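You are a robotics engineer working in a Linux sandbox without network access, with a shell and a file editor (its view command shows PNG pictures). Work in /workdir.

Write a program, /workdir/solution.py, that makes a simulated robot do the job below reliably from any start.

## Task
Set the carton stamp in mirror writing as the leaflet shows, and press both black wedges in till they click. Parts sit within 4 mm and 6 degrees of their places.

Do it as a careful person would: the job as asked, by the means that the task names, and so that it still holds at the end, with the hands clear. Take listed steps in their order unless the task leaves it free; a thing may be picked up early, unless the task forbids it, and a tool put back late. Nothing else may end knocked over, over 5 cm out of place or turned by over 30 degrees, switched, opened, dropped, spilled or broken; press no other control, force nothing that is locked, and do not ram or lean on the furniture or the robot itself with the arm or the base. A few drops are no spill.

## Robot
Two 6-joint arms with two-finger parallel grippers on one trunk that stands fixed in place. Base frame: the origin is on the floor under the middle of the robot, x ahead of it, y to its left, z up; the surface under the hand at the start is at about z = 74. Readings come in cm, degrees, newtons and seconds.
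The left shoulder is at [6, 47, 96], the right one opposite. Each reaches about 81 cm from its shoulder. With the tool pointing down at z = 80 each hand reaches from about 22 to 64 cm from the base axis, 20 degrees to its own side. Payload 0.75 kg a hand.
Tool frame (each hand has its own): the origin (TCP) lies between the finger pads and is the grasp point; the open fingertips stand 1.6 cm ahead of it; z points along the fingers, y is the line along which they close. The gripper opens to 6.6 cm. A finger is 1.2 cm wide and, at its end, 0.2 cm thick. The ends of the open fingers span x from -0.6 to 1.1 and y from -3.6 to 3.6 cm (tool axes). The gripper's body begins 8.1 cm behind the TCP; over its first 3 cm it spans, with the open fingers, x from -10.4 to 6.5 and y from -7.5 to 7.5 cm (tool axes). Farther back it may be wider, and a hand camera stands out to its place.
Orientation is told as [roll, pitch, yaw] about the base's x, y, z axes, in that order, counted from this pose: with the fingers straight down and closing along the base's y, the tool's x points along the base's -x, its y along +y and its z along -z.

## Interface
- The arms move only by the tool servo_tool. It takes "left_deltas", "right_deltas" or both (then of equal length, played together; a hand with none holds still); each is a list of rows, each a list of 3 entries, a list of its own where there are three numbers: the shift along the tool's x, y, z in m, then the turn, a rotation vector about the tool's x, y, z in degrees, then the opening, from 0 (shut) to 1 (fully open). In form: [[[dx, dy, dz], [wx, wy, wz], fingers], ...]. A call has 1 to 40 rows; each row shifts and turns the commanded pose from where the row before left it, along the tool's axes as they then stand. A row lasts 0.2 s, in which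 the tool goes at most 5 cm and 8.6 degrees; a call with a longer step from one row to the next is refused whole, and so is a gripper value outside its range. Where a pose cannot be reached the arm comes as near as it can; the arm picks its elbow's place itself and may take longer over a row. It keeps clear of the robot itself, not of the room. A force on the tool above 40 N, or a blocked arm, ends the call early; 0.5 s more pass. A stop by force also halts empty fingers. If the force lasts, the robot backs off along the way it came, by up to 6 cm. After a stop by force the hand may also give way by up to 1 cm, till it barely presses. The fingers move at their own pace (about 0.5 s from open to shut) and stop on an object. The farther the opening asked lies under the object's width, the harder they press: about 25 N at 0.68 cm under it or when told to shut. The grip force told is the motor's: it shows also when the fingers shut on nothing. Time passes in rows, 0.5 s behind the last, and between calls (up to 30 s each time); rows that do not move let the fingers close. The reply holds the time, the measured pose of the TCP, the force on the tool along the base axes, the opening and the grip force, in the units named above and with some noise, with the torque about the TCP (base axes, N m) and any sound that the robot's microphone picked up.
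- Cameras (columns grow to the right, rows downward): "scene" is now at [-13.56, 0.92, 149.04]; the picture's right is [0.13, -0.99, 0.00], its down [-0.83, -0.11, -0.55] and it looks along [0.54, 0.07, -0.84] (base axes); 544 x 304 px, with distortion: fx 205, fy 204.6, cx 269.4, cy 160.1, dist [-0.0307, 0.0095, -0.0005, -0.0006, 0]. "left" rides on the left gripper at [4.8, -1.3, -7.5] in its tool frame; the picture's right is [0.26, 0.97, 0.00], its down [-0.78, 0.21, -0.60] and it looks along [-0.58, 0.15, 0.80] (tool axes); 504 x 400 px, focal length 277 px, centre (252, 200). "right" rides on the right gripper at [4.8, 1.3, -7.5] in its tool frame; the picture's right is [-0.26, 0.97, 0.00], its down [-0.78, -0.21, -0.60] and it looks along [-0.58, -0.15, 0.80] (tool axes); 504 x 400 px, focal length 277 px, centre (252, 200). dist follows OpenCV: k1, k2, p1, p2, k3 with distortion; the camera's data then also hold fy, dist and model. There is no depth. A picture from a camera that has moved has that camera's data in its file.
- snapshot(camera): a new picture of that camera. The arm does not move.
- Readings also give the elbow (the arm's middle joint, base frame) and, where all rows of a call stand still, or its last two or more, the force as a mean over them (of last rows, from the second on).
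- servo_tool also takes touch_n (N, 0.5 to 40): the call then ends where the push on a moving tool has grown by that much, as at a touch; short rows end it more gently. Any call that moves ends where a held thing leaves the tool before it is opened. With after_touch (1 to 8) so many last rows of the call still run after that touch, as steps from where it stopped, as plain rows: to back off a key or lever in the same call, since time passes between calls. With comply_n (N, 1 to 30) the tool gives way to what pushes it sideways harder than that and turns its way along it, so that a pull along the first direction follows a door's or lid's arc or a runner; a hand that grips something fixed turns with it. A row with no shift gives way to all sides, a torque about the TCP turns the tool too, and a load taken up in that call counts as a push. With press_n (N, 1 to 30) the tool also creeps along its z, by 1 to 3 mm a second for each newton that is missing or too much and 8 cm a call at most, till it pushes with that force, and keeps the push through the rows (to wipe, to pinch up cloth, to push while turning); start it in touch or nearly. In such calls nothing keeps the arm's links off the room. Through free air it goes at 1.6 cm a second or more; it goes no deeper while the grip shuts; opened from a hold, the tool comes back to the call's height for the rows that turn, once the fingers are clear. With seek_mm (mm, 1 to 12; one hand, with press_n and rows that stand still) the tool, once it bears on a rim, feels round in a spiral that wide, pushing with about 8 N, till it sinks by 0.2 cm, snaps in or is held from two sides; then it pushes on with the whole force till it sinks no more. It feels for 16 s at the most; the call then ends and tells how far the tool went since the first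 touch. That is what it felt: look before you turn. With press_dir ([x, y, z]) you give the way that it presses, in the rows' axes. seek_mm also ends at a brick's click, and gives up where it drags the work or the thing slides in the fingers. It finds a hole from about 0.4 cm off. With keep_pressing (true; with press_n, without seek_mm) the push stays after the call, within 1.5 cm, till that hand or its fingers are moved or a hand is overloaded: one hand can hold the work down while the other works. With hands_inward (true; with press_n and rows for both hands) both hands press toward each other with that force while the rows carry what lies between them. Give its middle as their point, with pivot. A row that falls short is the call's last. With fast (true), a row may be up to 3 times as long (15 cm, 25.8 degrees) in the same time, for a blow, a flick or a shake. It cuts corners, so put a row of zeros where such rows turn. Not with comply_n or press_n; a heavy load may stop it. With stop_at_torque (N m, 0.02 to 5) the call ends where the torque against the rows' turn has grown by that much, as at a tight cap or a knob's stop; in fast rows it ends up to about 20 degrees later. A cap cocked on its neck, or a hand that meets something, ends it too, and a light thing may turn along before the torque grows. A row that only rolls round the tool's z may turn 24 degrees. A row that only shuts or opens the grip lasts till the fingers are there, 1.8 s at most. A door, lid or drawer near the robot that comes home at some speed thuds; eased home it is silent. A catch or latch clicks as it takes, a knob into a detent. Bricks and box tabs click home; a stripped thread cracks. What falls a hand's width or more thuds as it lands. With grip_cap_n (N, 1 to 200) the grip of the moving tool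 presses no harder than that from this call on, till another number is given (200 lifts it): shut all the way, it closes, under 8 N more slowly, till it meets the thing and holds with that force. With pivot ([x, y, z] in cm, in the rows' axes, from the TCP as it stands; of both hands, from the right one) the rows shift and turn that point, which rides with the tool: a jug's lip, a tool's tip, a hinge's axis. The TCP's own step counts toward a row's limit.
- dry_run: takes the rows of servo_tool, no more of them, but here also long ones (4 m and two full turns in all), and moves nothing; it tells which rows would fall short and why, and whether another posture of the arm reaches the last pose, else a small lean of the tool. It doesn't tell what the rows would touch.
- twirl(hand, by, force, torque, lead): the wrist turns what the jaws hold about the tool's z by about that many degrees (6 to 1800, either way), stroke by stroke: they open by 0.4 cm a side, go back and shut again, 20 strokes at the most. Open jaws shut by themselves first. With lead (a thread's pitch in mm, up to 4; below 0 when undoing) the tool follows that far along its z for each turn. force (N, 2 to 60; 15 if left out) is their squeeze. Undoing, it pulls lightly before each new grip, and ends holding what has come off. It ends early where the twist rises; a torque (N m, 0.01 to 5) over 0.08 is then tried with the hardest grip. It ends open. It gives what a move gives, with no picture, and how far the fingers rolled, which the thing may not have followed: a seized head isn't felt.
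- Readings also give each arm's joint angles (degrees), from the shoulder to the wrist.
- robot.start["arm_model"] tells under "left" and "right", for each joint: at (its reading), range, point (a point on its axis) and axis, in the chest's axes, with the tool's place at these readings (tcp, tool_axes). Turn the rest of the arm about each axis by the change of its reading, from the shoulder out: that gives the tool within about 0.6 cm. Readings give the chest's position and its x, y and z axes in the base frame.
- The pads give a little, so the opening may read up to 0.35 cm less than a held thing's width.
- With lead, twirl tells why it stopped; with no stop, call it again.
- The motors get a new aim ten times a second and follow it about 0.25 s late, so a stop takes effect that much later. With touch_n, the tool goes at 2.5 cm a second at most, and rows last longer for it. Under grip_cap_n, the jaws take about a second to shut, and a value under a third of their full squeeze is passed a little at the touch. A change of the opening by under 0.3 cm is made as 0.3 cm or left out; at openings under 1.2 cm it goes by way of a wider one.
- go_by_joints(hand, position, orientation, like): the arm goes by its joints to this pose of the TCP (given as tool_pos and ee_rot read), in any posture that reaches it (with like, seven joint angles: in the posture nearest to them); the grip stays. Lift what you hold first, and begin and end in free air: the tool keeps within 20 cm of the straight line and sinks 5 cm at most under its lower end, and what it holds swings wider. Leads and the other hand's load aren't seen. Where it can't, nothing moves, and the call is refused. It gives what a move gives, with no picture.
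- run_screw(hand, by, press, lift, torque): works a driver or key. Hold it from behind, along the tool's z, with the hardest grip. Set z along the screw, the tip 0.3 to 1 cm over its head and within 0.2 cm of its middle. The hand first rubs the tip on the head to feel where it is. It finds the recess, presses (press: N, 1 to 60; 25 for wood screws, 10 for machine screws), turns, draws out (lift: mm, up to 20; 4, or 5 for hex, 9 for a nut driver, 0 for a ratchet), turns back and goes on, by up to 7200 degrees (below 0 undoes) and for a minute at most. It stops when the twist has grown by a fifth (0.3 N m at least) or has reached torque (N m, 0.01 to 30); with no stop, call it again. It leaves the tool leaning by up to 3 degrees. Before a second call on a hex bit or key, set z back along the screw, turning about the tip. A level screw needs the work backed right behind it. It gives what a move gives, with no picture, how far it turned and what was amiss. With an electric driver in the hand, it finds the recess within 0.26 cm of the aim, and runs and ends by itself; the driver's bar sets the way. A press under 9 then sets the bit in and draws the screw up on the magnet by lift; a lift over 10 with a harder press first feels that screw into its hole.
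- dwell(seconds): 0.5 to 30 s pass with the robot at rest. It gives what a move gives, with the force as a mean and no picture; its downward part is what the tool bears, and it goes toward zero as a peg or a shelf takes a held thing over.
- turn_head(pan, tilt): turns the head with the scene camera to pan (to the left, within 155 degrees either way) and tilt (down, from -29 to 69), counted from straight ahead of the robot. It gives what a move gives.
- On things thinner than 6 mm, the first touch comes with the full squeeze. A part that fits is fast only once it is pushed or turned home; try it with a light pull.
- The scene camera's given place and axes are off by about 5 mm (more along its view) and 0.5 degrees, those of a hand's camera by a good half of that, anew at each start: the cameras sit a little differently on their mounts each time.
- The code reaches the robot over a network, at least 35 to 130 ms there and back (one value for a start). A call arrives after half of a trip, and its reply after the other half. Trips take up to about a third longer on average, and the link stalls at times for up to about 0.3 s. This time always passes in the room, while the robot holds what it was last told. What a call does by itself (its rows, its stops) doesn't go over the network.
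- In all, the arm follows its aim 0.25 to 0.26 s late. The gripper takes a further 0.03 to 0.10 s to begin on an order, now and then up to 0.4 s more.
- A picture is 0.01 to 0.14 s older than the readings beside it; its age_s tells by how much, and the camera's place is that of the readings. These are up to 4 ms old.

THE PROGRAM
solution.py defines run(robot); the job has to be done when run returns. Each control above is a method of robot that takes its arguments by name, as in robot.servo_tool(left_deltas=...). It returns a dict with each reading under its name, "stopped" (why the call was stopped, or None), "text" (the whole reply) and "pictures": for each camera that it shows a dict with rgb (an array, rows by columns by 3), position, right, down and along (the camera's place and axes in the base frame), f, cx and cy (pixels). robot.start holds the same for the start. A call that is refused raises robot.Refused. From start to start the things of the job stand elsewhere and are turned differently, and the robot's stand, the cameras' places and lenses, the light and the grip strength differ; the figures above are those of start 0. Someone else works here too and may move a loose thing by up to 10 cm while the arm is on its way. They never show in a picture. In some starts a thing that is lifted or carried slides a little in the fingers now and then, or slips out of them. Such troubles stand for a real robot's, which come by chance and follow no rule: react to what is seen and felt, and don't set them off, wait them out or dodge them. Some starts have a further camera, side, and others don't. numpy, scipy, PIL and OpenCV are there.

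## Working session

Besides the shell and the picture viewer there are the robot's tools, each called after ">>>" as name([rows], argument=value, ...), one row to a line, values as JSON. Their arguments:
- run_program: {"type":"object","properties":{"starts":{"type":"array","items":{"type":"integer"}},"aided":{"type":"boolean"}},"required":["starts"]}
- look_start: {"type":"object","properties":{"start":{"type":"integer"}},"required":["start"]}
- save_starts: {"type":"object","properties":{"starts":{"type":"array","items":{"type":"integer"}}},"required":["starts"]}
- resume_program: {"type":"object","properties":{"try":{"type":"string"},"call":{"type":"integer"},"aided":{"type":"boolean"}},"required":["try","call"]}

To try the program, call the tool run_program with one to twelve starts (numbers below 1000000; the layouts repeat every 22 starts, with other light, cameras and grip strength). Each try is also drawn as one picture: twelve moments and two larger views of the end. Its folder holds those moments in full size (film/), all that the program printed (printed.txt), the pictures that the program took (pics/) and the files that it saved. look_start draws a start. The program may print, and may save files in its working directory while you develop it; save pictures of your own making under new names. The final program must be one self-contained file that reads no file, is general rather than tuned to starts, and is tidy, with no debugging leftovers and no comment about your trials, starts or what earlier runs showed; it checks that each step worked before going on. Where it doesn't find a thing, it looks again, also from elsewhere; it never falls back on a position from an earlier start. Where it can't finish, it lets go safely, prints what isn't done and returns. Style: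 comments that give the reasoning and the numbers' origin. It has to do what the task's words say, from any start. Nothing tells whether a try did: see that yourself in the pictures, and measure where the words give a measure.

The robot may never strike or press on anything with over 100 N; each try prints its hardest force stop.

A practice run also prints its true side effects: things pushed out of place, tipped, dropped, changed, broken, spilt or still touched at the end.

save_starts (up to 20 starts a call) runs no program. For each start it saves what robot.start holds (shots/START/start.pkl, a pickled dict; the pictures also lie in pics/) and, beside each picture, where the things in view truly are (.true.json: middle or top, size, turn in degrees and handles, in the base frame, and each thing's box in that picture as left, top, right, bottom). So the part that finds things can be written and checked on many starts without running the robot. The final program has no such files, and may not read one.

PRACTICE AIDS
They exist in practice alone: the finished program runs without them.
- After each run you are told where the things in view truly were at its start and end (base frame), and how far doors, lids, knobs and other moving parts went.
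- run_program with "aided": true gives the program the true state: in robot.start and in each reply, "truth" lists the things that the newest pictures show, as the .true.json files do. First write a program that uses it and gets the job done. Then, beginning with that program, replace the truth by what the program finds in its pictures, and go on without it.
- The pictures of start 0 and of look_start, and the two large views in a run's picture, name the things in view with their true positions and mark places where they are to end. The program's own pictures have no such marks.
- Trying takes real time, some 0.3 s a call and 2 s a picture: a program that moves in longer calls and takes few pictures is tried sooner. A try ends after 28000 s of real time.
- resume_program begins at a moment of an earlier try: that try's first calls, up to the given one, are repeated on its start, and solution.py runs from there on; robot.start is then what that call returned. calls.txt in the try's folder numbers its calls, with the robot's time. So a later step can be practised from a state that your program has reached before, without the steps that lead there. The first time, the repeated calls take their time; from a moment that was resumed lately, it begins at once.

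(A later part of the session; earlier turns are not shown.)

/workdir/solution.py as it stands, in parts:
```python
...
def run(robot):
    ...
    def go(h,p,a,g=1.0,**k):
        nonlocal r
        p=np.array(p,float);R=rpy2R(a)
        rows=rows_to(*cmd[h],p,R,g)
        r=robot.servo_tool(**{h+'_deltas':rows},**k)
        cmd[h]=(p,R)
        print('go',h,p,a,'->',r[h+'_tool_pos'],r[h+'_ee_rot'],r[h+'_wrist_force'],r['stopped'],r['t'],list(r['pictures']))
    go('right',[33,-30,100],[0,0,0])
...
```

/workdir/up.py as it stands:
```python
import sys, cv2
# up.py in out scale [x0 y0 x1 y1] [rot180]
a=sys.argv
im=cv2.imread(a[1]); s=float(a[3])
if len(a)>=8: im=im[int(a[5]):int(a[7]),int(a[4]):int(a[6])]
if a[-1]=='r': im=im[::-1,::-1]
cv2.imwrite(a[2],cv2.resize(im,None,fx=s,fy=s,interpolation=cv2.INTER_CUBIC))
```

>>> run_program(starts=[0], aided=true)

```text
start 0: the program ran to its end; ended at 23 s after 24 calls; force stops 0; side effects: none; picture: runs/003_start0/film.png
truly, at the start (base frame, cm): letter f block middle [37.9, 18.8, 75.2], turned -40.0 degrees; letter r block middle [27.3, 37.2, 75.2], turned 102.0 degrees; letter a block middle [43.4, 3.6, 75.2], turned -180.0 degrees; letter g block middle [45.2, -33.3, 75.2], turned -13.0 degrees; letter i block middle [33.8, 6.0, 75.2], turned -177.0 degrees; letter l block middle [44.0, 45.7, 75.2], turned 19.0 degrees; letter e block middle [38.3, -2.2, 75.2], turned 12.0 degrees; arrow block middle [43.5, 35.6, 75.2], turned 158.0 degrees; letter g block middle [49.4, 24.7, 75.2], turned -98.0 degrees; letter l block middle [34.3, 27.8, 75.2], turned -81.0 degrees; letter a block middle [65.4, 16.3, 75.2], turned 65.0 degrees; letter s block middle [66.2, 23.4, 75.2], turned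 23.0 degrees; letter s block middle [39.4, -9.2, 75.2], turned -167.0 degrees; goblet block middle [57.5, -20.9, 75.2], turned 162.0 degrees; locking wedge middle [54.0, -32.8, 75.1], turned -161.0 degrees; locking wedge middle [30.0, -11.4, 75.1], turned -36.0 degrees
truly, at the end (base frame, cm): letter f block middle [37.9, 18.8, 75.2], turned -40.0 degrees; letter r block middle [27.3, 37.2, 75.2], turned 102.0 degrees; letter a block middle [43.4, 3.6, 75.2], turned -180.0 degrees; letter g block middle [45.2, -33.3, 75.2], turned -13.0 degrees; letter i block middle [33.8, 6.0, 75.2], turned -177.0 degrees; letter l block middle [44.0, 45.7, 75.2], turned 19.0 degrees; letter e block middle [38.3, -2.2, 75.2], turned 12.0 degrees; arrow block middle [43.5, 35.6, 75.2], turned 158.0 degrees; letter g block middle [49.4, 24.7, 75.2], turned -98.0 degrees; letter l block middle [34.3, 27.8, 75.2], turned -81.0 degrees; letter a block middle [65.4, 16.3, 75.2], turned 65.0 degrees; letter s block middle [66.2, 23.4, 75.2], turned 23.0 degrees; letter s block middle [39.4, -9.2, 75.2], turned -167.0 degrees; goblet block middle [57.5, -20.9, 75.2], turned 162.0 degrees; locking wedge middle [54.0, -32.8, 75.1], turned -161.0 degrees; locking wedge middle [30.0, -11.4, 75.1], turned -36.0 degrees
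go right [ 33. -30. 100.] [0, 0, 0] -> [32.96, -29.73, 99.7] [-0.2, 0.6, 0.0] [10.5, 6.8, 3.0] None 1.6 []
t: 1.6
left_tool_pos: [33.83, 10.42, 100.16]
left_ee_rot: [0.7, 0.5, 0.0]
left_wrist_force: [-5.0, 6.9, -3.6]
left_ft_torque: [-0.23, -0.2, -0.03]
left_finger_gap: 6.59
left_gripper_force: 0.2
left_joint angles: [52.7, 21.0, 0.0, 72.3, 0.0, 87.5, 52.7]
left_elbow: [15.91, 34.01, 121.9]
right_tool_pos: [32.96, -29.73, 99.7]
right_ee_rot: [-0.2, 0.6, 0.0]
right_wrist_force: [10.5, 6.8, 3.0]
right_ft_torque: [-0.25, 0.19, -0.01]
right_finger_gap: 6.59
right_gripper_force: 0.1
right_joint angles: [32.5, -5.6, 0.0, 108.6, 0.2, 77.6, 32.4]
right_elbow: [8.5, -45.42, 126.4]
right joints allow a turn about the tool's z of: [140.0, -200.0]
chest position: [-0.01, -0.01, 96.01]
chest axes: [[1.0, 0.0, 0.0], [0.0, 1.0, 0.0], [0.0, 0.0, 1.0]]
head pan, tilt: [7.3, 56.9]
go left [ 55.  10. 100.] [0, -45, 0] -> [54.49, 10.05, 100.26] [-0.4, -44.1, 0.4] [-12.4, 14.7, -2.3] None 3.3 []
taken
go left [66. 14. 97.] [0, -50, 0] -> [65.67, 14.05, 97.22] [-0.7, -49.4, 0.6] [-18.1, 14.1, -2.2] None 4.8 []
go left [66.  4. 97.] [0, -50, 0] -> [65.92, 8.6, 97.26] [-0.6, -49.8, 0.4] [-10.9, 11.0, 0.1] None 6.0 []
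go left [66.  4. 87.] [0, -50, 0] -> [65.98, 8.55, 86.38] [-0.1, -49.3, 0.2] [10.6, -8.8, 1.5] None 7.3 []
go left [66. 14. 87.] [0, -50, 0] -> [65.7, 18.28, 84.66] [0.9, -48.0, -0.6] [18.8, -12.5, -6.5] None 8.6 []
go left [50.  8. 88.] [0, 20, 0] -> [53.21, 13.71, 88.03] [-0.4, 5.6, -0.1] [-2.8, 2.6, 1.7] None 10.8 []
go left [50. 12. 82.] [0, 0, 0] -> [54.03, 17.62, 80.15] [0.7, -11.8, -0.2] [17.6, -12.8, -5.5] None 12.2 []
go left [ 33.  30. 100.] [0, 0, 0] -> [33.93, 35.55, 94.93] [-0.4, -13.7, 0.1] [10.4, -6.4, -0.6] None 14.4 []
go right [ 27. -11.  82.] [0, 0, 0] -> [26.9, -11.35, 82.42] [-0.1, -0.1, 0.0] [-5.4, -10.2, 3.0] None 16.5 []
go right [ 30. -14.  82.] [0, 0, 55] -> [29.96, -13.82, 81.86] [-0.1, 0.1, 54.7] [5.7, 8.7, -0.7] None 18.6 []
go right [ 30. -14.  82.] [0, 0, -35] -> [30.02, -13.97, 81.81] [-0.2, 0.0, -34.7] [2.7, 4.6, -1.3] None 21.6 []
go right [ 33. -20. 100.] [0, 0, 0] -> [32.7, -19.99, 98.96] [-0.9, 1.0, -0.2] [-1.0, 0.1, -7.3] None 23.3 []
```

```bash
cd /workdir; ls -R runs/003_start0; cat runs/003_start0/calls.txt | head -40
```

```text
runs/003_start0:
calls.txt
film
film.png
pics
printed.txt
solution.py

runs/003_start0/film:
00_0s.png
01_0s.png
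02_6s.png
03_6s.png
04_12s.png
05_12s.png
06_15s.png
07_15s.png
08_22s.png
09_22s.png
10_23s.png
11_23s.png

runs/003_start0/pics:
000_left.json
000_left.png
000_right.json
000_right.png
000_scene.json
000_scene.png
003_left.json
003_left.png
005_left.json
005_left.png
008_left.json
008_left.png
010_left.json
010_left.png
012_left.json
012_left.png
014_left.json
014_left.png
017_left.json
017_left.png
019_scene.json
019_scene.png
021_right.json
021_right.png
023_right.json
023_right.png
026_right.json
026_right.png
1 1.6 s servo_tool
2 3.3 s servo_tool
3 3.4 s snapshot
4 4.8 s servo_tool
5 4.9 s snapshot
6 6.0 s servo_tool
7 6.0 s snapshot
8 7.3 s servo_tool
9 7.4 s snapshot
10 8.6 s servo_tool
11 8.7 s snapshot
12 10.8 s servo_tool
13 10.9 s snapshot
14 12.2 s servo_tool
15 12.3 s snapshot
16 14.4 s servo_tool
17 14.5 s snapshot
18 16.5 s servo_tool
19 16.6 s snapshot
20 18.6 s servo_tool
21 18.6 s snapshot
22 21.6 s servo_tool
23 21.7 s snapshot
24 23.3 s servo_tool
```

View /workdir/runs/003_start0/film.png

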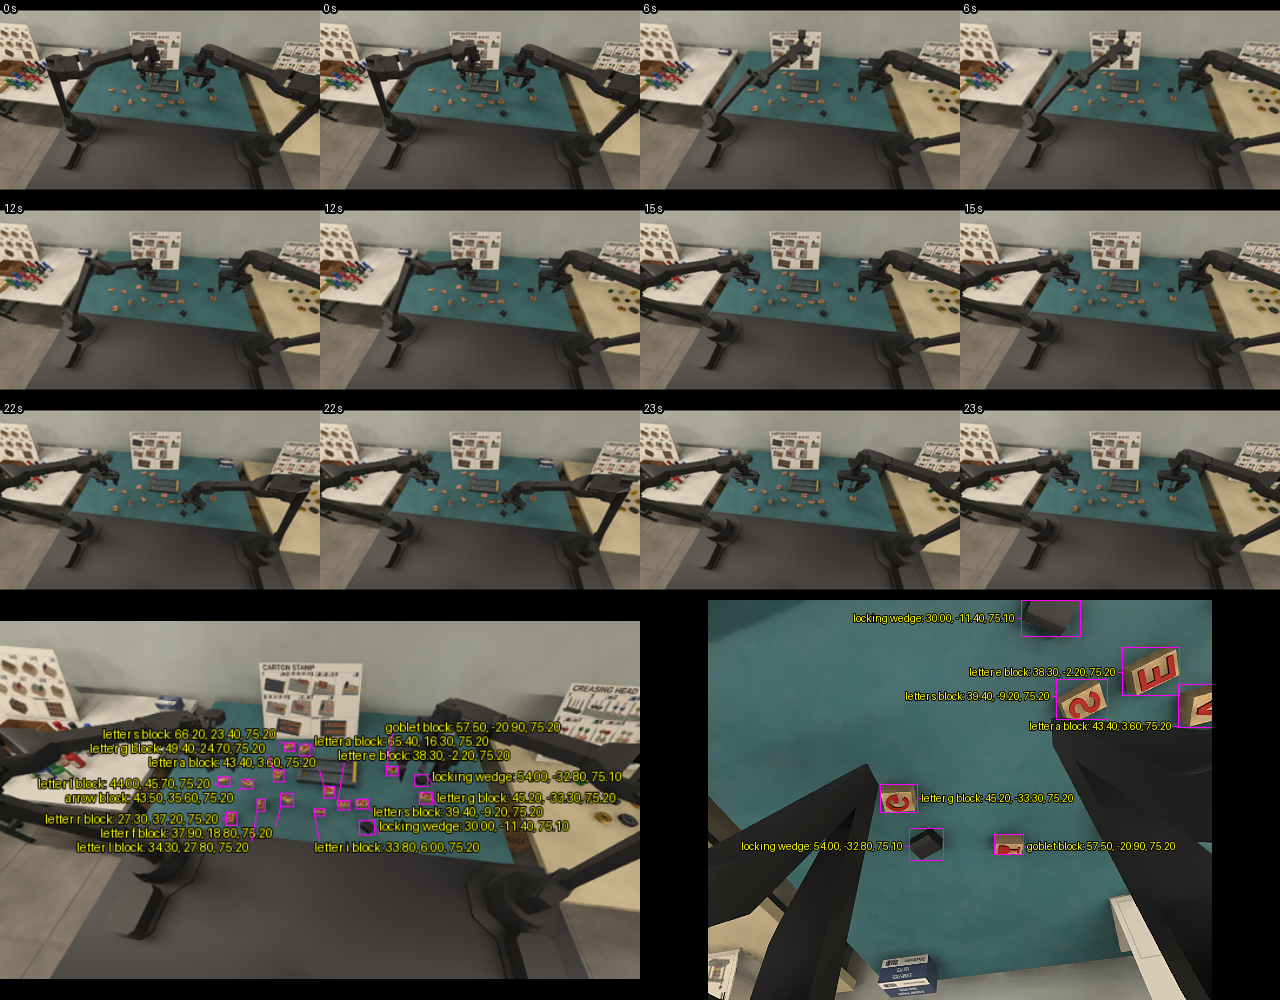

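```bash
cd /workdir; cat > mont.py <<'E'
import sys, cv2, numpy as np
# mont.py out scale cols [r] files...
a=sys.argv; out=a[1]; s=float(a[2]); c=int(a[3]); f=a[4:]
rot=f[0]=='r'
if rot: f=f[1:]
ims=[]
for x in f:
    im=cv2.imread(x)
    if rot and 'scene' not in x: im=im[::-1,::-1]
    im=cv2.resize(im,None,fx=s,fy=s,interpolation=cv2.INTER_CUBIC if s>1 else cv2.INTER_AREA)
    cv2.putText(im,x.split('/')[-1][:-4],(3,14),0,0.5,(0,255,255),1)
    ims.append(im)
H=max(i.shape[0] for i in ims);W=max(i.shape[1] for i in ims)
M=np.zeros((H*((len(ims)+c-1)//c),W*c,3),np.uint8)
for k,i in enumerate(ims): M[k//c*H:k//c*H+i.shape[0],k%c*W:k%c*W+i.shape[1]]=i
cv2.imwrite(out,M)
E
P=runs/003_start0/pics; python3 mont.py v/a.png 1.5 2 r $P/003_left.png $P/005_left.png $P/008_left.png $P/010_left.png; python3 mont.py v/b.png 1.5 2 r $P/014_left.png $P/021_right.png $P/023_right.png $P/026_right.png
```

```text
(no output)
```

View /workdir/v/a.png

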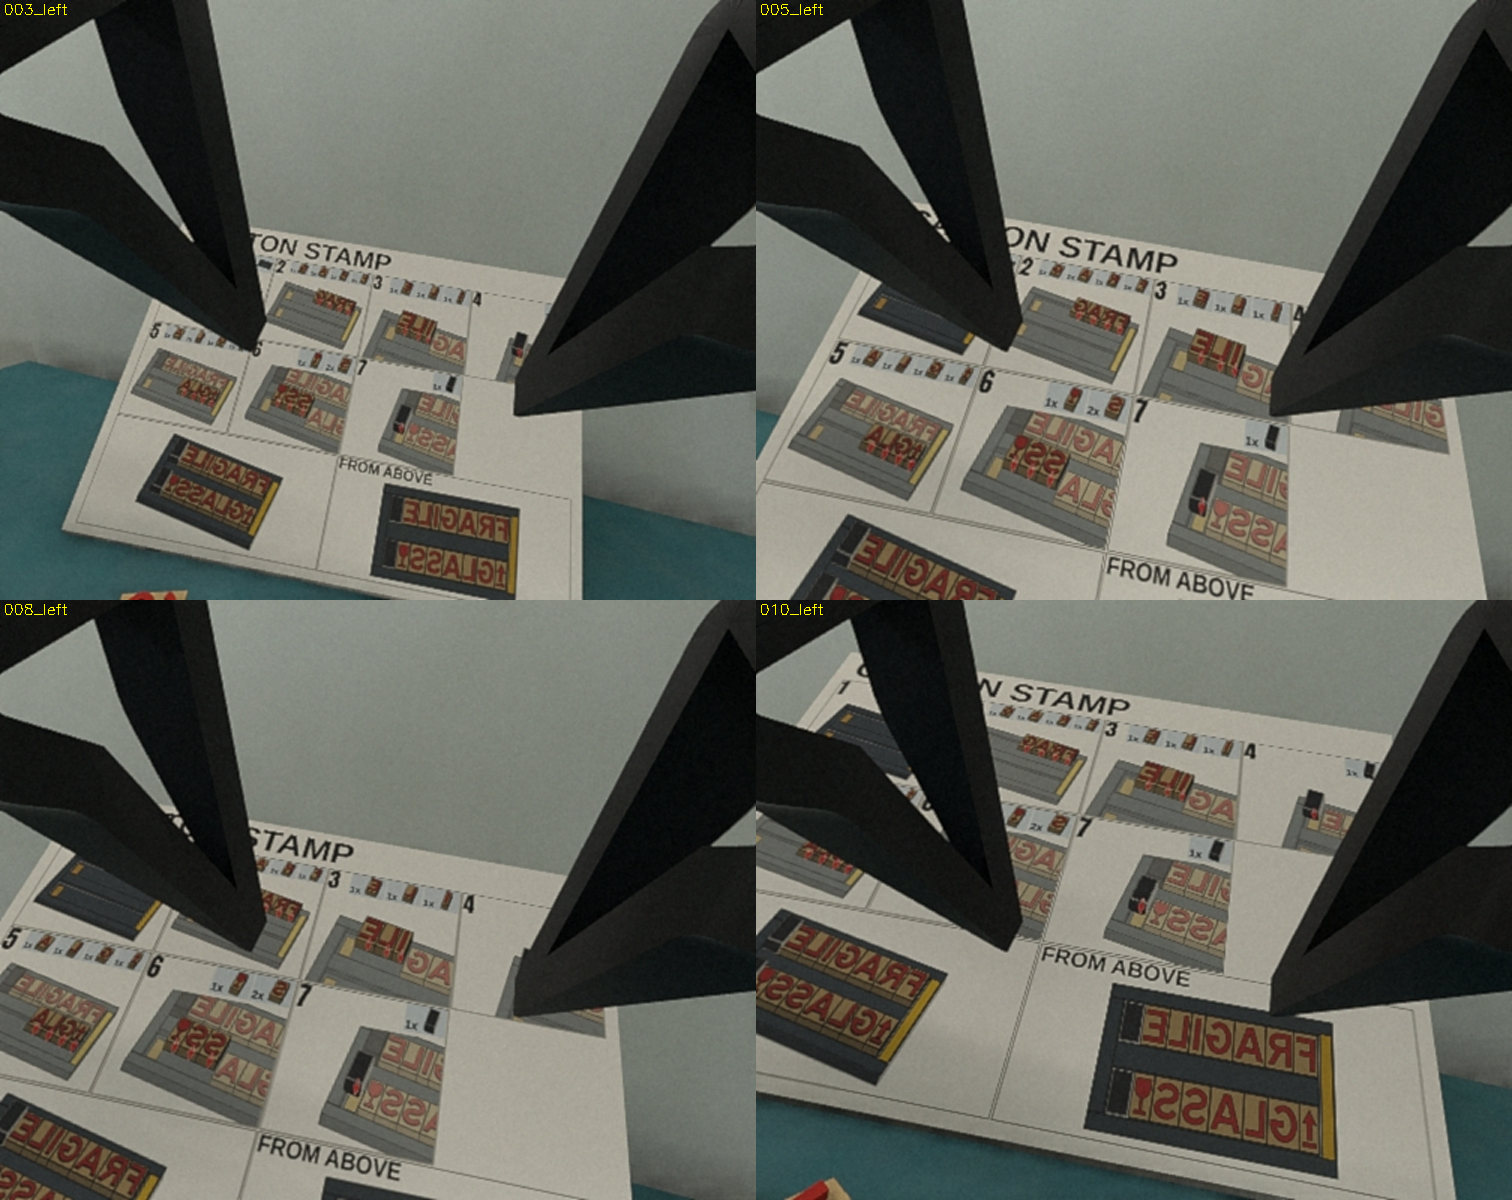

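View /workdir/v/b.png

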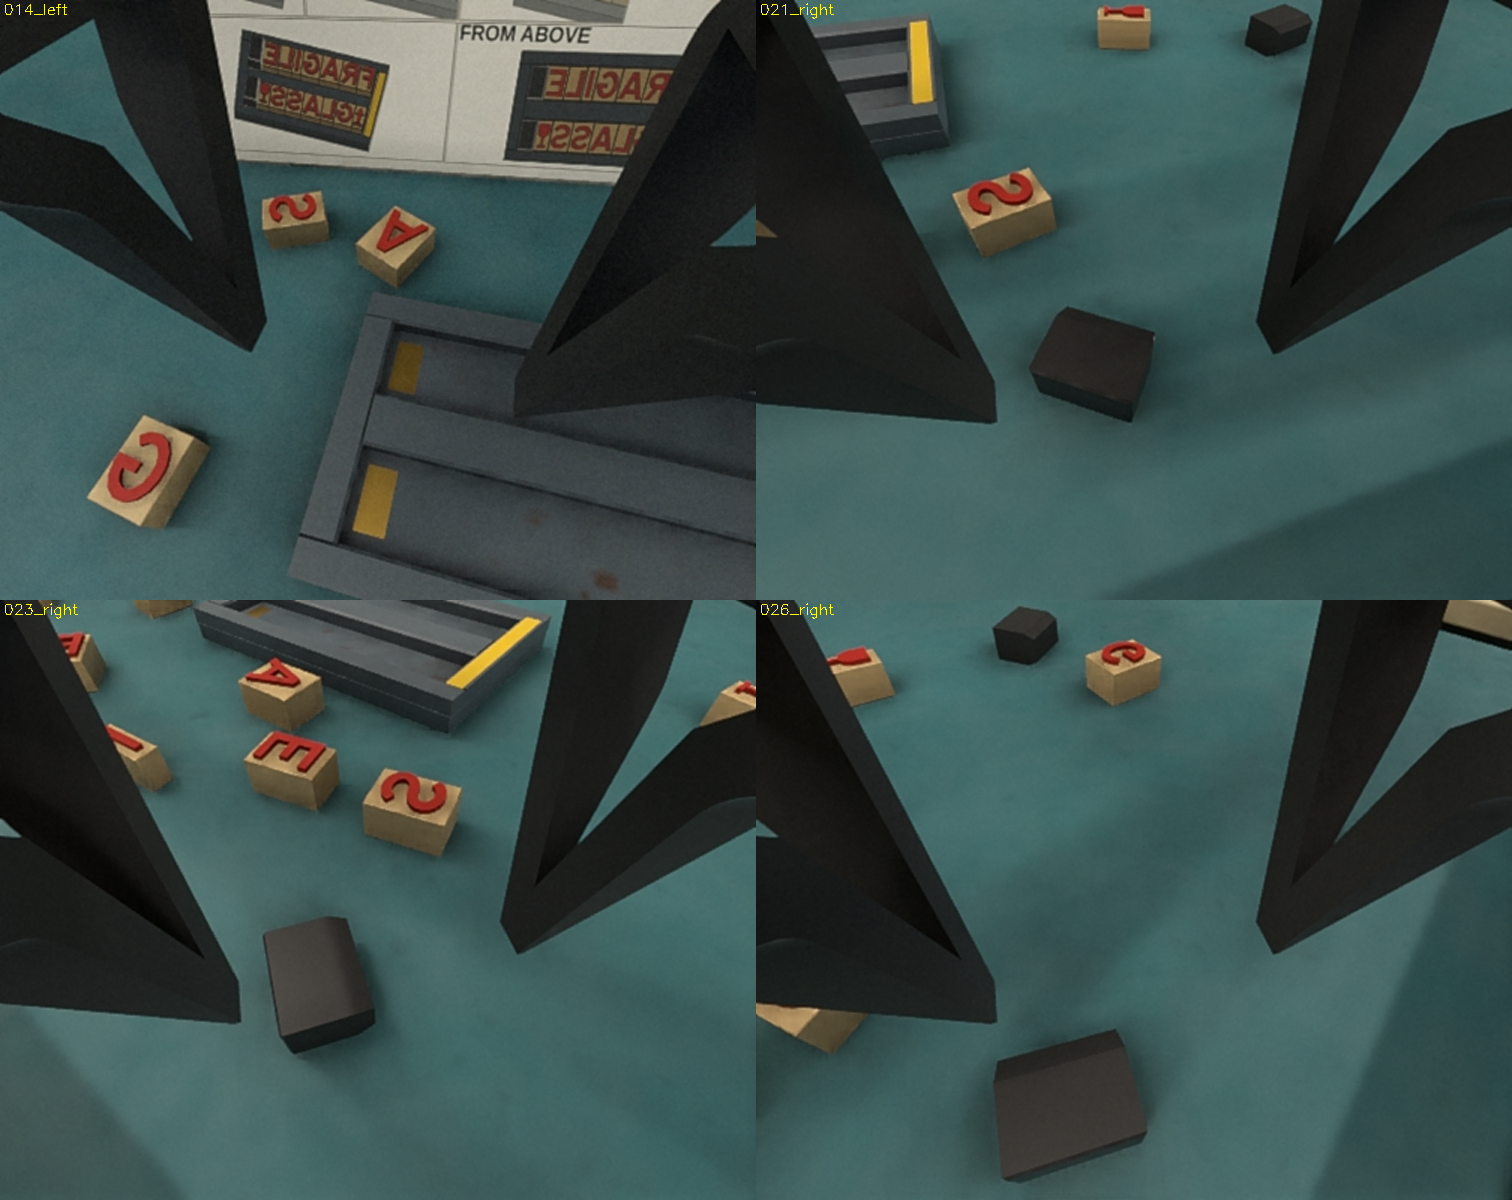

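```bash
cd /workdir; P=runs/003_start0/pics; python3 up.py $P/010_left.png v/a.png 6 100 5 300 250 r; python3 - <<'E'
import cv2,numpy as np
P='/workdir/runs/003_start0/pics/'
def c(f,x,y,w=70,s=6):
    im=cv2.imread(P+f)[::-1,::-1][y-w:y+w,x-w:x+w].astype(float)
    im=np.clip((im/255)**0.6*300,0,255).astype(np.uint8)
    return cv2.resize(im,(600,600),interpolation=cv2.INTER_CUBIC)
cv2.imwrite('/workdir/v/b.png',np.vstack([np.hstack([c('021_right.png',225,245,55),c('023_right.png',212,255,55)]),np.hstack([c('026_right.png',210,335,60),c('026_right.png',180,30,30)])]))
E
```

```text
(no output)
```

View /workdir/v/a.png

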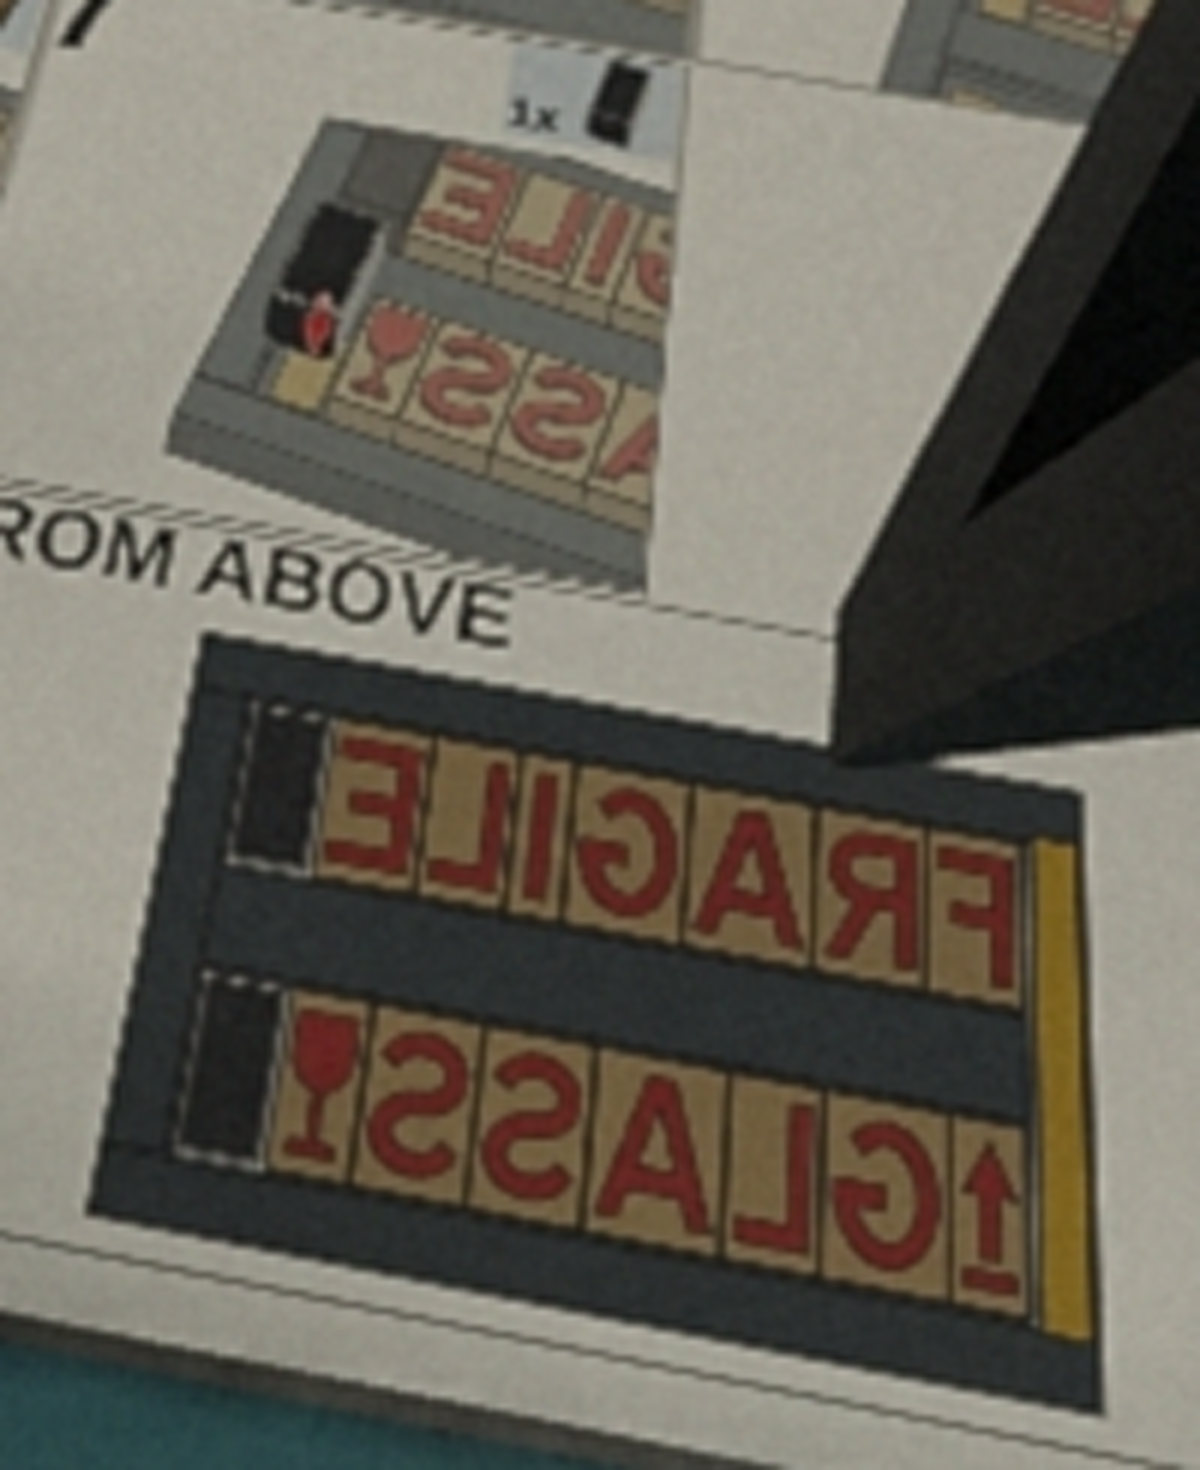

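View /workdir/v/b.png

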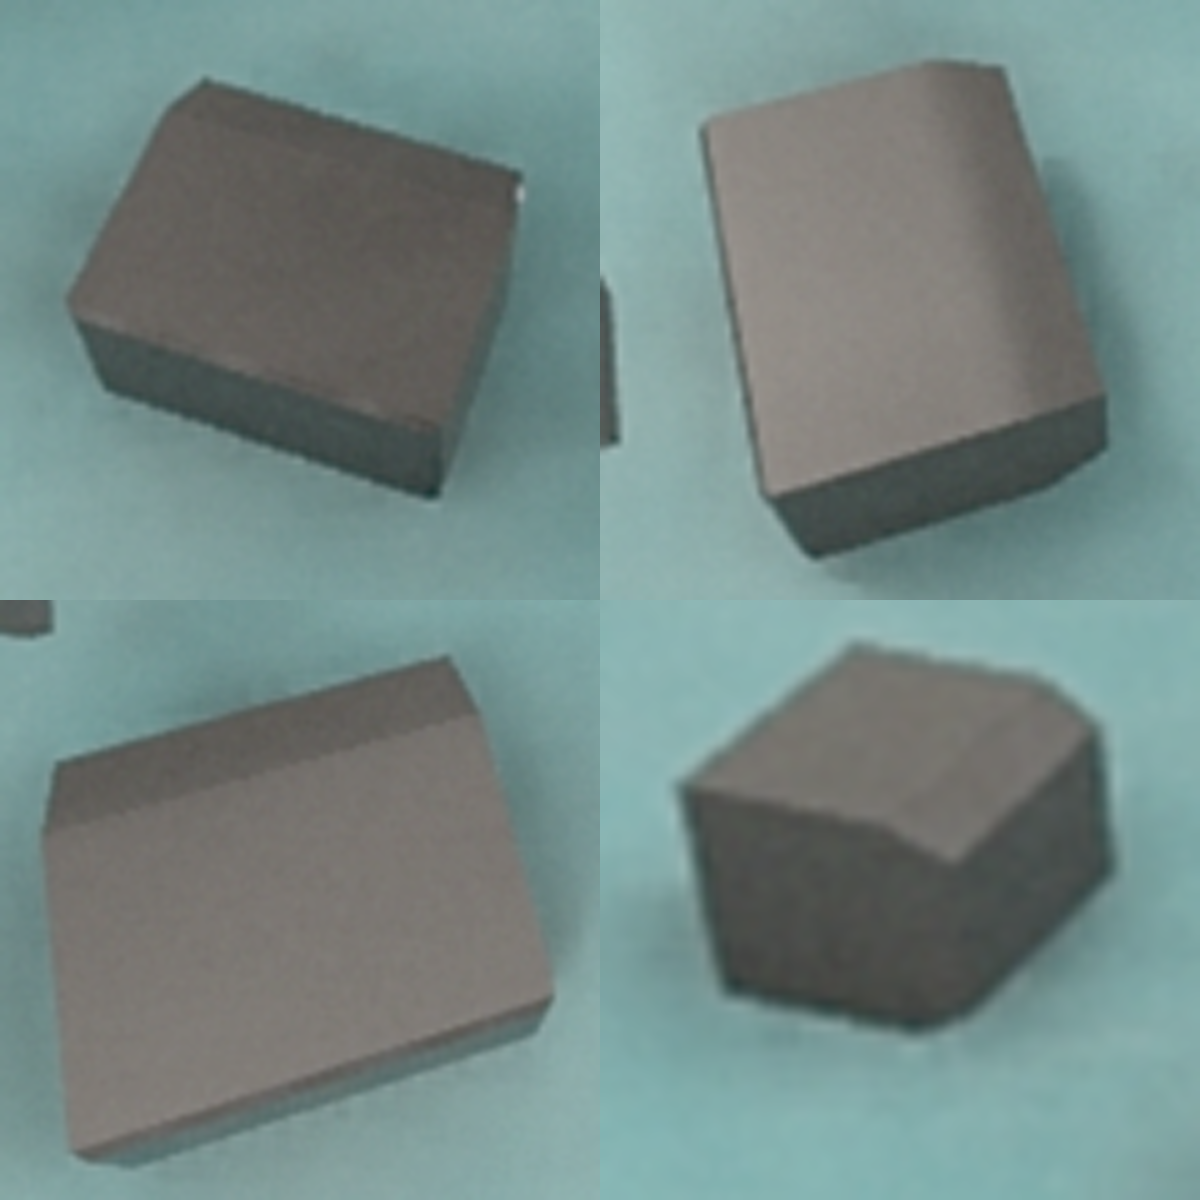

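```bash
cd /workdir; python3 - <<'E'
import cv2,numpy as np
ims=[]
for s in range(20):
    im=cv2.imread(f'shots/{s}/pics/000_scene.png')[10:220,120:424].copy()
    cv2.putText(im,str(s),(3,14),0,0.5,(0,255,255),1); ims.append(im)
M=np.vstack([np.hstack(ims[i*4:i*4+4]) for i in range(5)])
cv2.imwrite('v/a.png',cv2.resize(M,None,fx=1.3,fy=1.3,interpolation=cv2.INTER_CUBIC))
import pickle
for s in range(20):
    S=pickle.load(open(f'shots/{s}/start.pkl','rb'))
    p=S['pictures']
    print(s,p['scene']['position'],p['scene']['f'],p['scene']['rgb'].shape,p['left']['f'],p['left']['rgb'].shape,p['right']['f'],S['chest position'],S['head pan, tilt'] if 'head pan, tilt' in S else None,S['left_tool_pos'],S['right_tool_pos'], 'dist' in p['left'])
E
```

```text
0 [-13.56   0.92 149.04] 205.0 (304, 544, 3) 277.4 (400, 504, 3) 277.4 [-0.01, -0.01, 96.01] [7.3, 56.9] [33.85, 10.39, 100.14] [33.08, -12.5, 100.24] False
1 [ -4.59  81.4  232.47] 411.7 (304, 544, 3) 277.4 (400, 504, 3) 277.4 [0.02, 0.01, 96.01] None [31.35, 16.61, 104.83] [33.77, -10.46, 99.04] False
2 [ 92.9   95.13 220.98] 411.7 (304, 544, 3) 277.4 (400, 504, 3) 277.4 [-0.0, 0.02, 95.98] None [34.01, 9.93, 103.33] [31.6, -16.11, 105.18] False
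3 [-211.83  -10.57  225.91] 411.7 (304, 544, 3) 277.4 (400, 504, 3) 277.4 [0.02, -0.01, 95.99] None [28.25, 6.65, 106.19] [39.32, -28.18, 98.99] False
4 [-13.74   1.82 149.02] 243.0 (304, 544, 3) 277.4 (400, 504, 3) 277.4 [0.01, -0.01, 95.99] [14.6, 57.0] [37.44, 18.67, 101.25] [32.57, -14.0, 101.46] False
5 [-13.41   1.19 149.24] 226.2 (304, 544, 3) 277.4 (400, 504, 3) 277.4 [0.01, -0.01, 95.99] [9.3, 55.3] [37.85, 24.54, 99.55] [26.6, -11.5, 107.79] False
6 [-12.52   0.67 150.36] 233.8 (304, 544, 3) 277.4 (400, 504, 3) 277.4 [-0.01, 0.01, 96.01] [4.7, 47.0] [26.87, 11.03, 107.43] [33.76, -10.53, 99.82] False
7 [-12.76  -1.04 150.06] 209.9 (304, 544, 3) 277.4 (400, 504, 3) 277.4 [0.01, -0.0, 95.99] [-7.4, 49.2] [32.28, 14.6, 106.62] [32.83, -13.22, 102.22] False
8 [ 62.59  81.34 215.89] 411.7 (304, 544, 3) 277.4 (400, 504, 3) 277.4 [-0.0, 0.0, 96.01] None [33.35, 11.91, 99.67] [30.89, -17.17, 107.09] False
9 [-13.49  -1.13 149.14] 268.8 (304, 544, 3) 277.4 (400, 504, 3) 277.4 [-0.0, -0.0, 96.0] [-8.9, 56.0] [33.62, 11.21, 104.55] [40.56, -29.56, 104.56] False
10 [-12.34  -1.47 150.83] 234.5 (304, 544, 3) 277.4 (400, 504, 3) 277.4 [-0.0, 0.01, 96.0] [-10.0, 43.8] [34.34, 8.51, 99.29] [35.41, -22.32, 105.83] False
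11 [-13.2   -1.49 149.55] 269.7 (304, 544, 3) 277.4 (400, 504, 3) 277.4 [0.0, -0.01, 96.0] [-11.2, 52.9] [32.81, 13.32, 100.9] [27.7, -8.66, 106.85] False
12 [-12.67  -0.18 150.09] 225.3 (304, 544, 3) 277.4 (400, 504, 3) 277.4 [0.0, -0.0, 96.02] [-1.3, 49.0] [39.07, 14.8, 97.6] [32.68, -13.54, 105.15] False
13 [-12.86  -1.57 150.05] 200.8 (304, 544, 3) 277.4 (400, 504, 3) 277.4 [0.01, -0.0, 96.0] [-11.3, 49.2] [34.47, 7.98, 99.01] [31.27, -16.56, 105.76] False
14 [-12.09   1.09 151.21] 206.2 (304, 544, 3) 277.4 (400, 504, 3) 277.4 [-0.01, 0.01, 96.01] [7.2, 41.3] [27.92, 8.04, 107.24] [33.19, -25.49, 106.57] False
15 [-13.18  -2.99 150.19] 239.8 (304, 544, 3) 277.4 (400, 504, 3) 277.4 [0.0, 0.0, 95.99] [-21.7, 48.3] [34.41, 8.43, 100.25] [35.98, -21.39, 103.86] False
16 [ 11.34 164.44 209.47] 411.7 (304, 544, 3) 277.4 (400, 504, 3) 277.4 [-0.01, -0.02, 96.01] None [32.84, 13.28, 99.15] [27.5, -9.18, 107.37] False
17 [ 94.33  84.36 229.71] 411.7 (304, 544, 3) 277.4 (400, 504, 3) 277.4 [-0.01, -0.0, 95.99] None [34.76, 6.62, 100.81] [36.68, -19.98, 98.95] False
18 [-1.2050e+01 -3.0000e-02  1.5115e+02] 220.9 (304, 544, 3) 277.4 (400, 504, 3) 277.4 [-0.0, 0.01, 95.99] [-0.2, 41.7] [35.29, 2.45, 95.41] [41.23, -30.31, 104.24] False
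19 [-1.2140e+01 -5.0000e-02  1.5098e+02] 251.4 (304, 544, 3) 277.4 (400, 504, 3) 277.4 [0.01, -0.0, 95.99] [-0.3, 42.8] [34.65, 7.27, 101.87] [46.49, -34.8, 99.02] False
```

View /workdir/v/a.png

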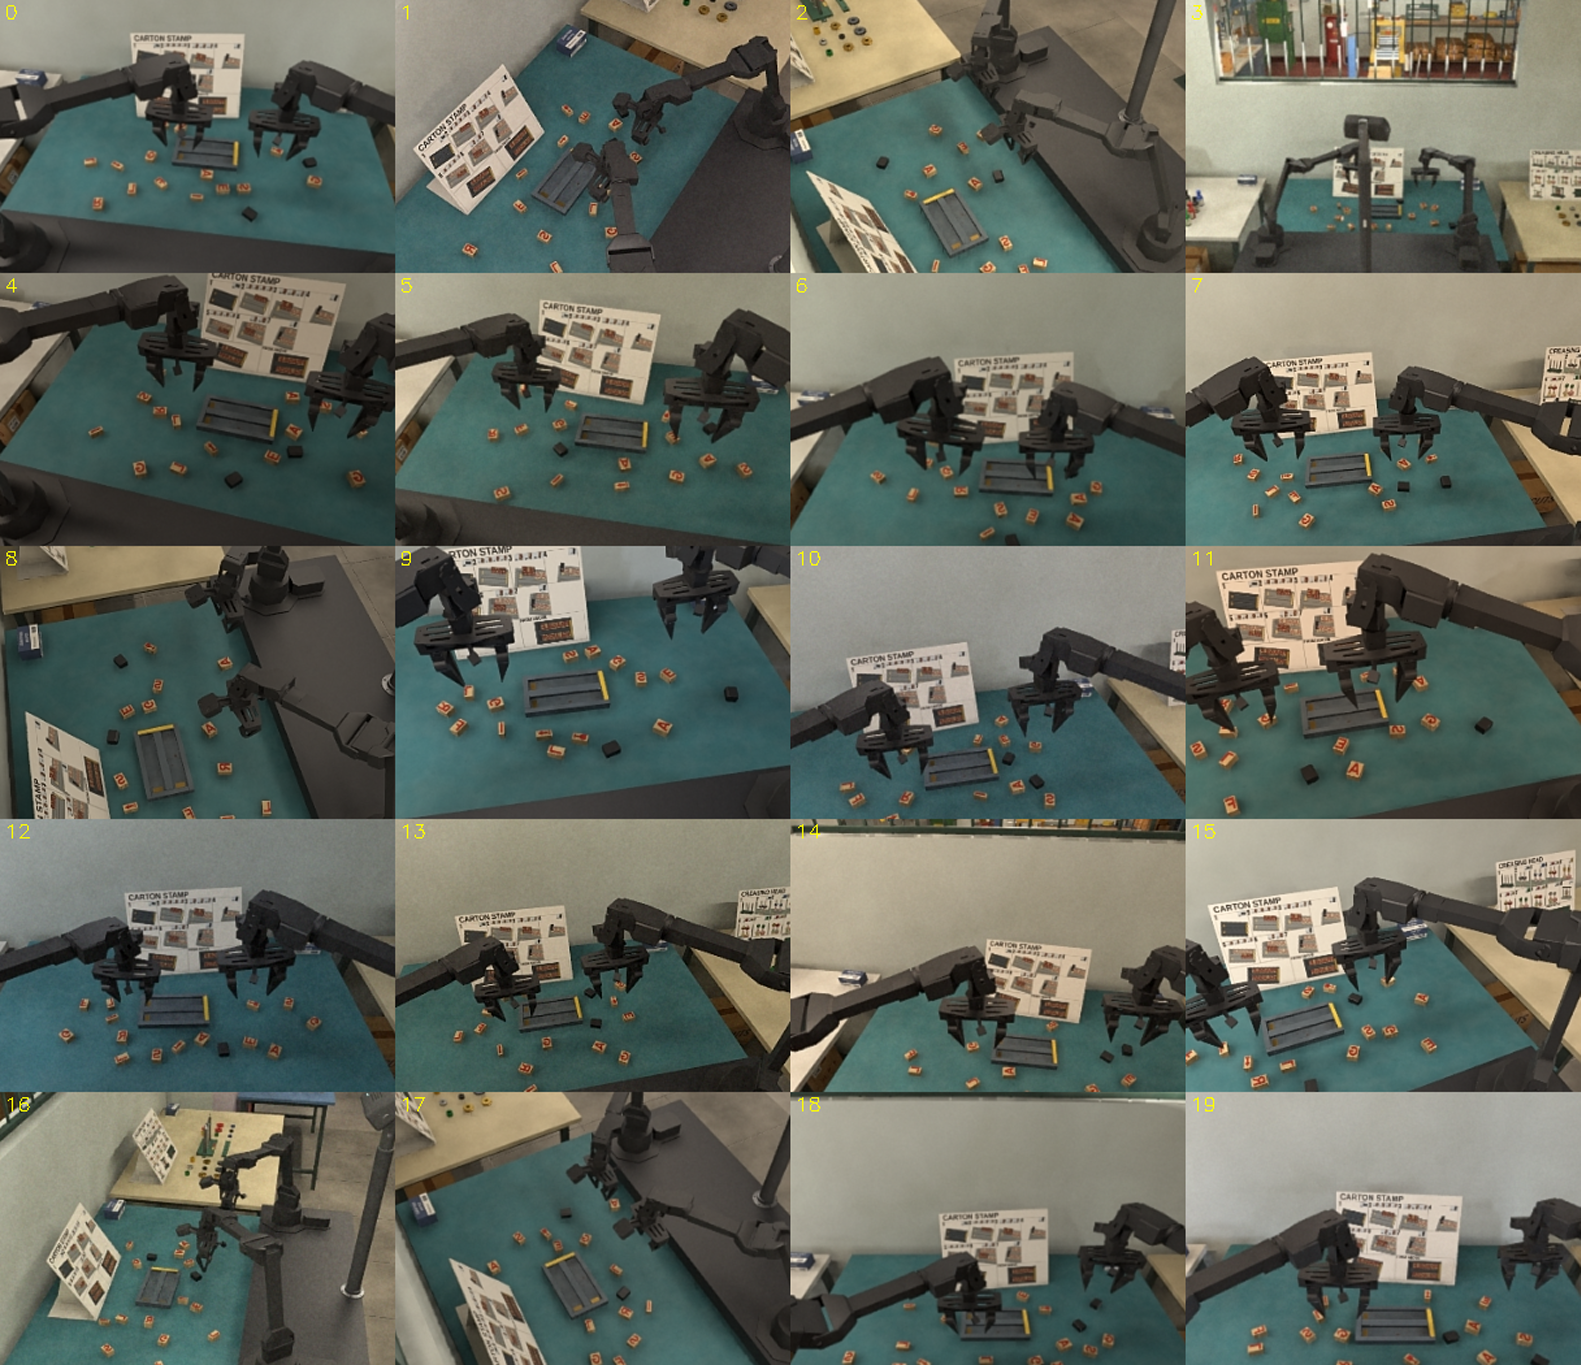

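```bash
cd /workdir; python3 - <<'E'
import cv2,numpy as np,pickle
for s in range(20):
    S=pickle.load(open(f'shots/{s}/start.pkl','rb'))
    p=S['pictures']['scene']
    # ortho
    xs=np.arange(35,75,0.25);ys=np.arange(-35,35,0.25)
    X,Y=np.meshgrid(xs,ys,indexing='ij')
    P=np.stack([X,Y,np.full_like(X,76.4)],-1)-p['position']
    u=P@p['right']/(P@p['along']);v=P@p['down']/(P@p['along'])
    if 'dist' in p:
        k=p['dist'];r2=u*u+v*v;g=1+k[0]*r2+k[1]*r2*r2;u,v=u*g,v*g
    o=cv2.remap(p['rgb'],(u*p['f']+p['cx']).astype('f4'),(v*p['f']+p['cy']).astype('f4'),cv2.INTER_LINEAR)
    h=cv2.cvtColor(o,cv2.COLOR_RGB2HSV)
    m=((h[...,0]>19)&(h[...,0]<32)&(h[...,1]>130)&(h[...,2]>90)).astype('u1')
    n,l,st,c=cv2.connectedComponentsWithStats(m)
    if n<2: print(s,'none');continue
    i=1+np.argmax(st[1:,4]); pts=np.stack([X[l==i],Y[l==i]],1)
    w,V=np.linalg.eigh(np.cov(pts.T))
    print(s,pts.mean(0).round(1),round(np.degrees(np.arctan(V[1,1]/V[0,1])),1),np.sqrt(12*w).round(1))
E
```

```text
0 [54.  -5.4] 0.3 [1.7 8.9]
1 none
2 [55.6 -6.8] -0.7 [1.5 5.7]
3 none
4 [54.1 -5.3] -0.0 [ 1.2 10.3]
5 [53.2 -6.2] -0.0 [1.7 9.4]
6 [ 54.2 -14.9] -0.1 [1.7 9. ]
7 [52.9 -5. ] 0.5 [1.7 9.2]
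8 [54.4 -4.5] -0.3 [1.3 9.3]
9 [ 53.5 -15.4] -0.5 [1.4 9.4]
10 [ 54.9 -15.7] 1.1 [1.4 9. ]
11 [ 54.5 -15.2] 0.9 [ 1.6 10.6]
12 [54.7 -5.4] -0.1 [1.1 8.3]
13 [ 54.3 -10.3] 0.5 [1.7 9.2]
14 [ 55.6 -15.9] -1.0 [1.7 9.5]
15 [ 53.  -13.9] -0.2 [1.3 9.3]
16 [58.2 -9.8] -3.2 [0.4 1.8]
17 [ 53.6 -14.5] -0.4 [1.5 7.5]
18 [ 54.1 -14.4] 2.0 [1.7 9.2]
19 [ 53.  -15.5] -0.2 [1.6 9.4]
```

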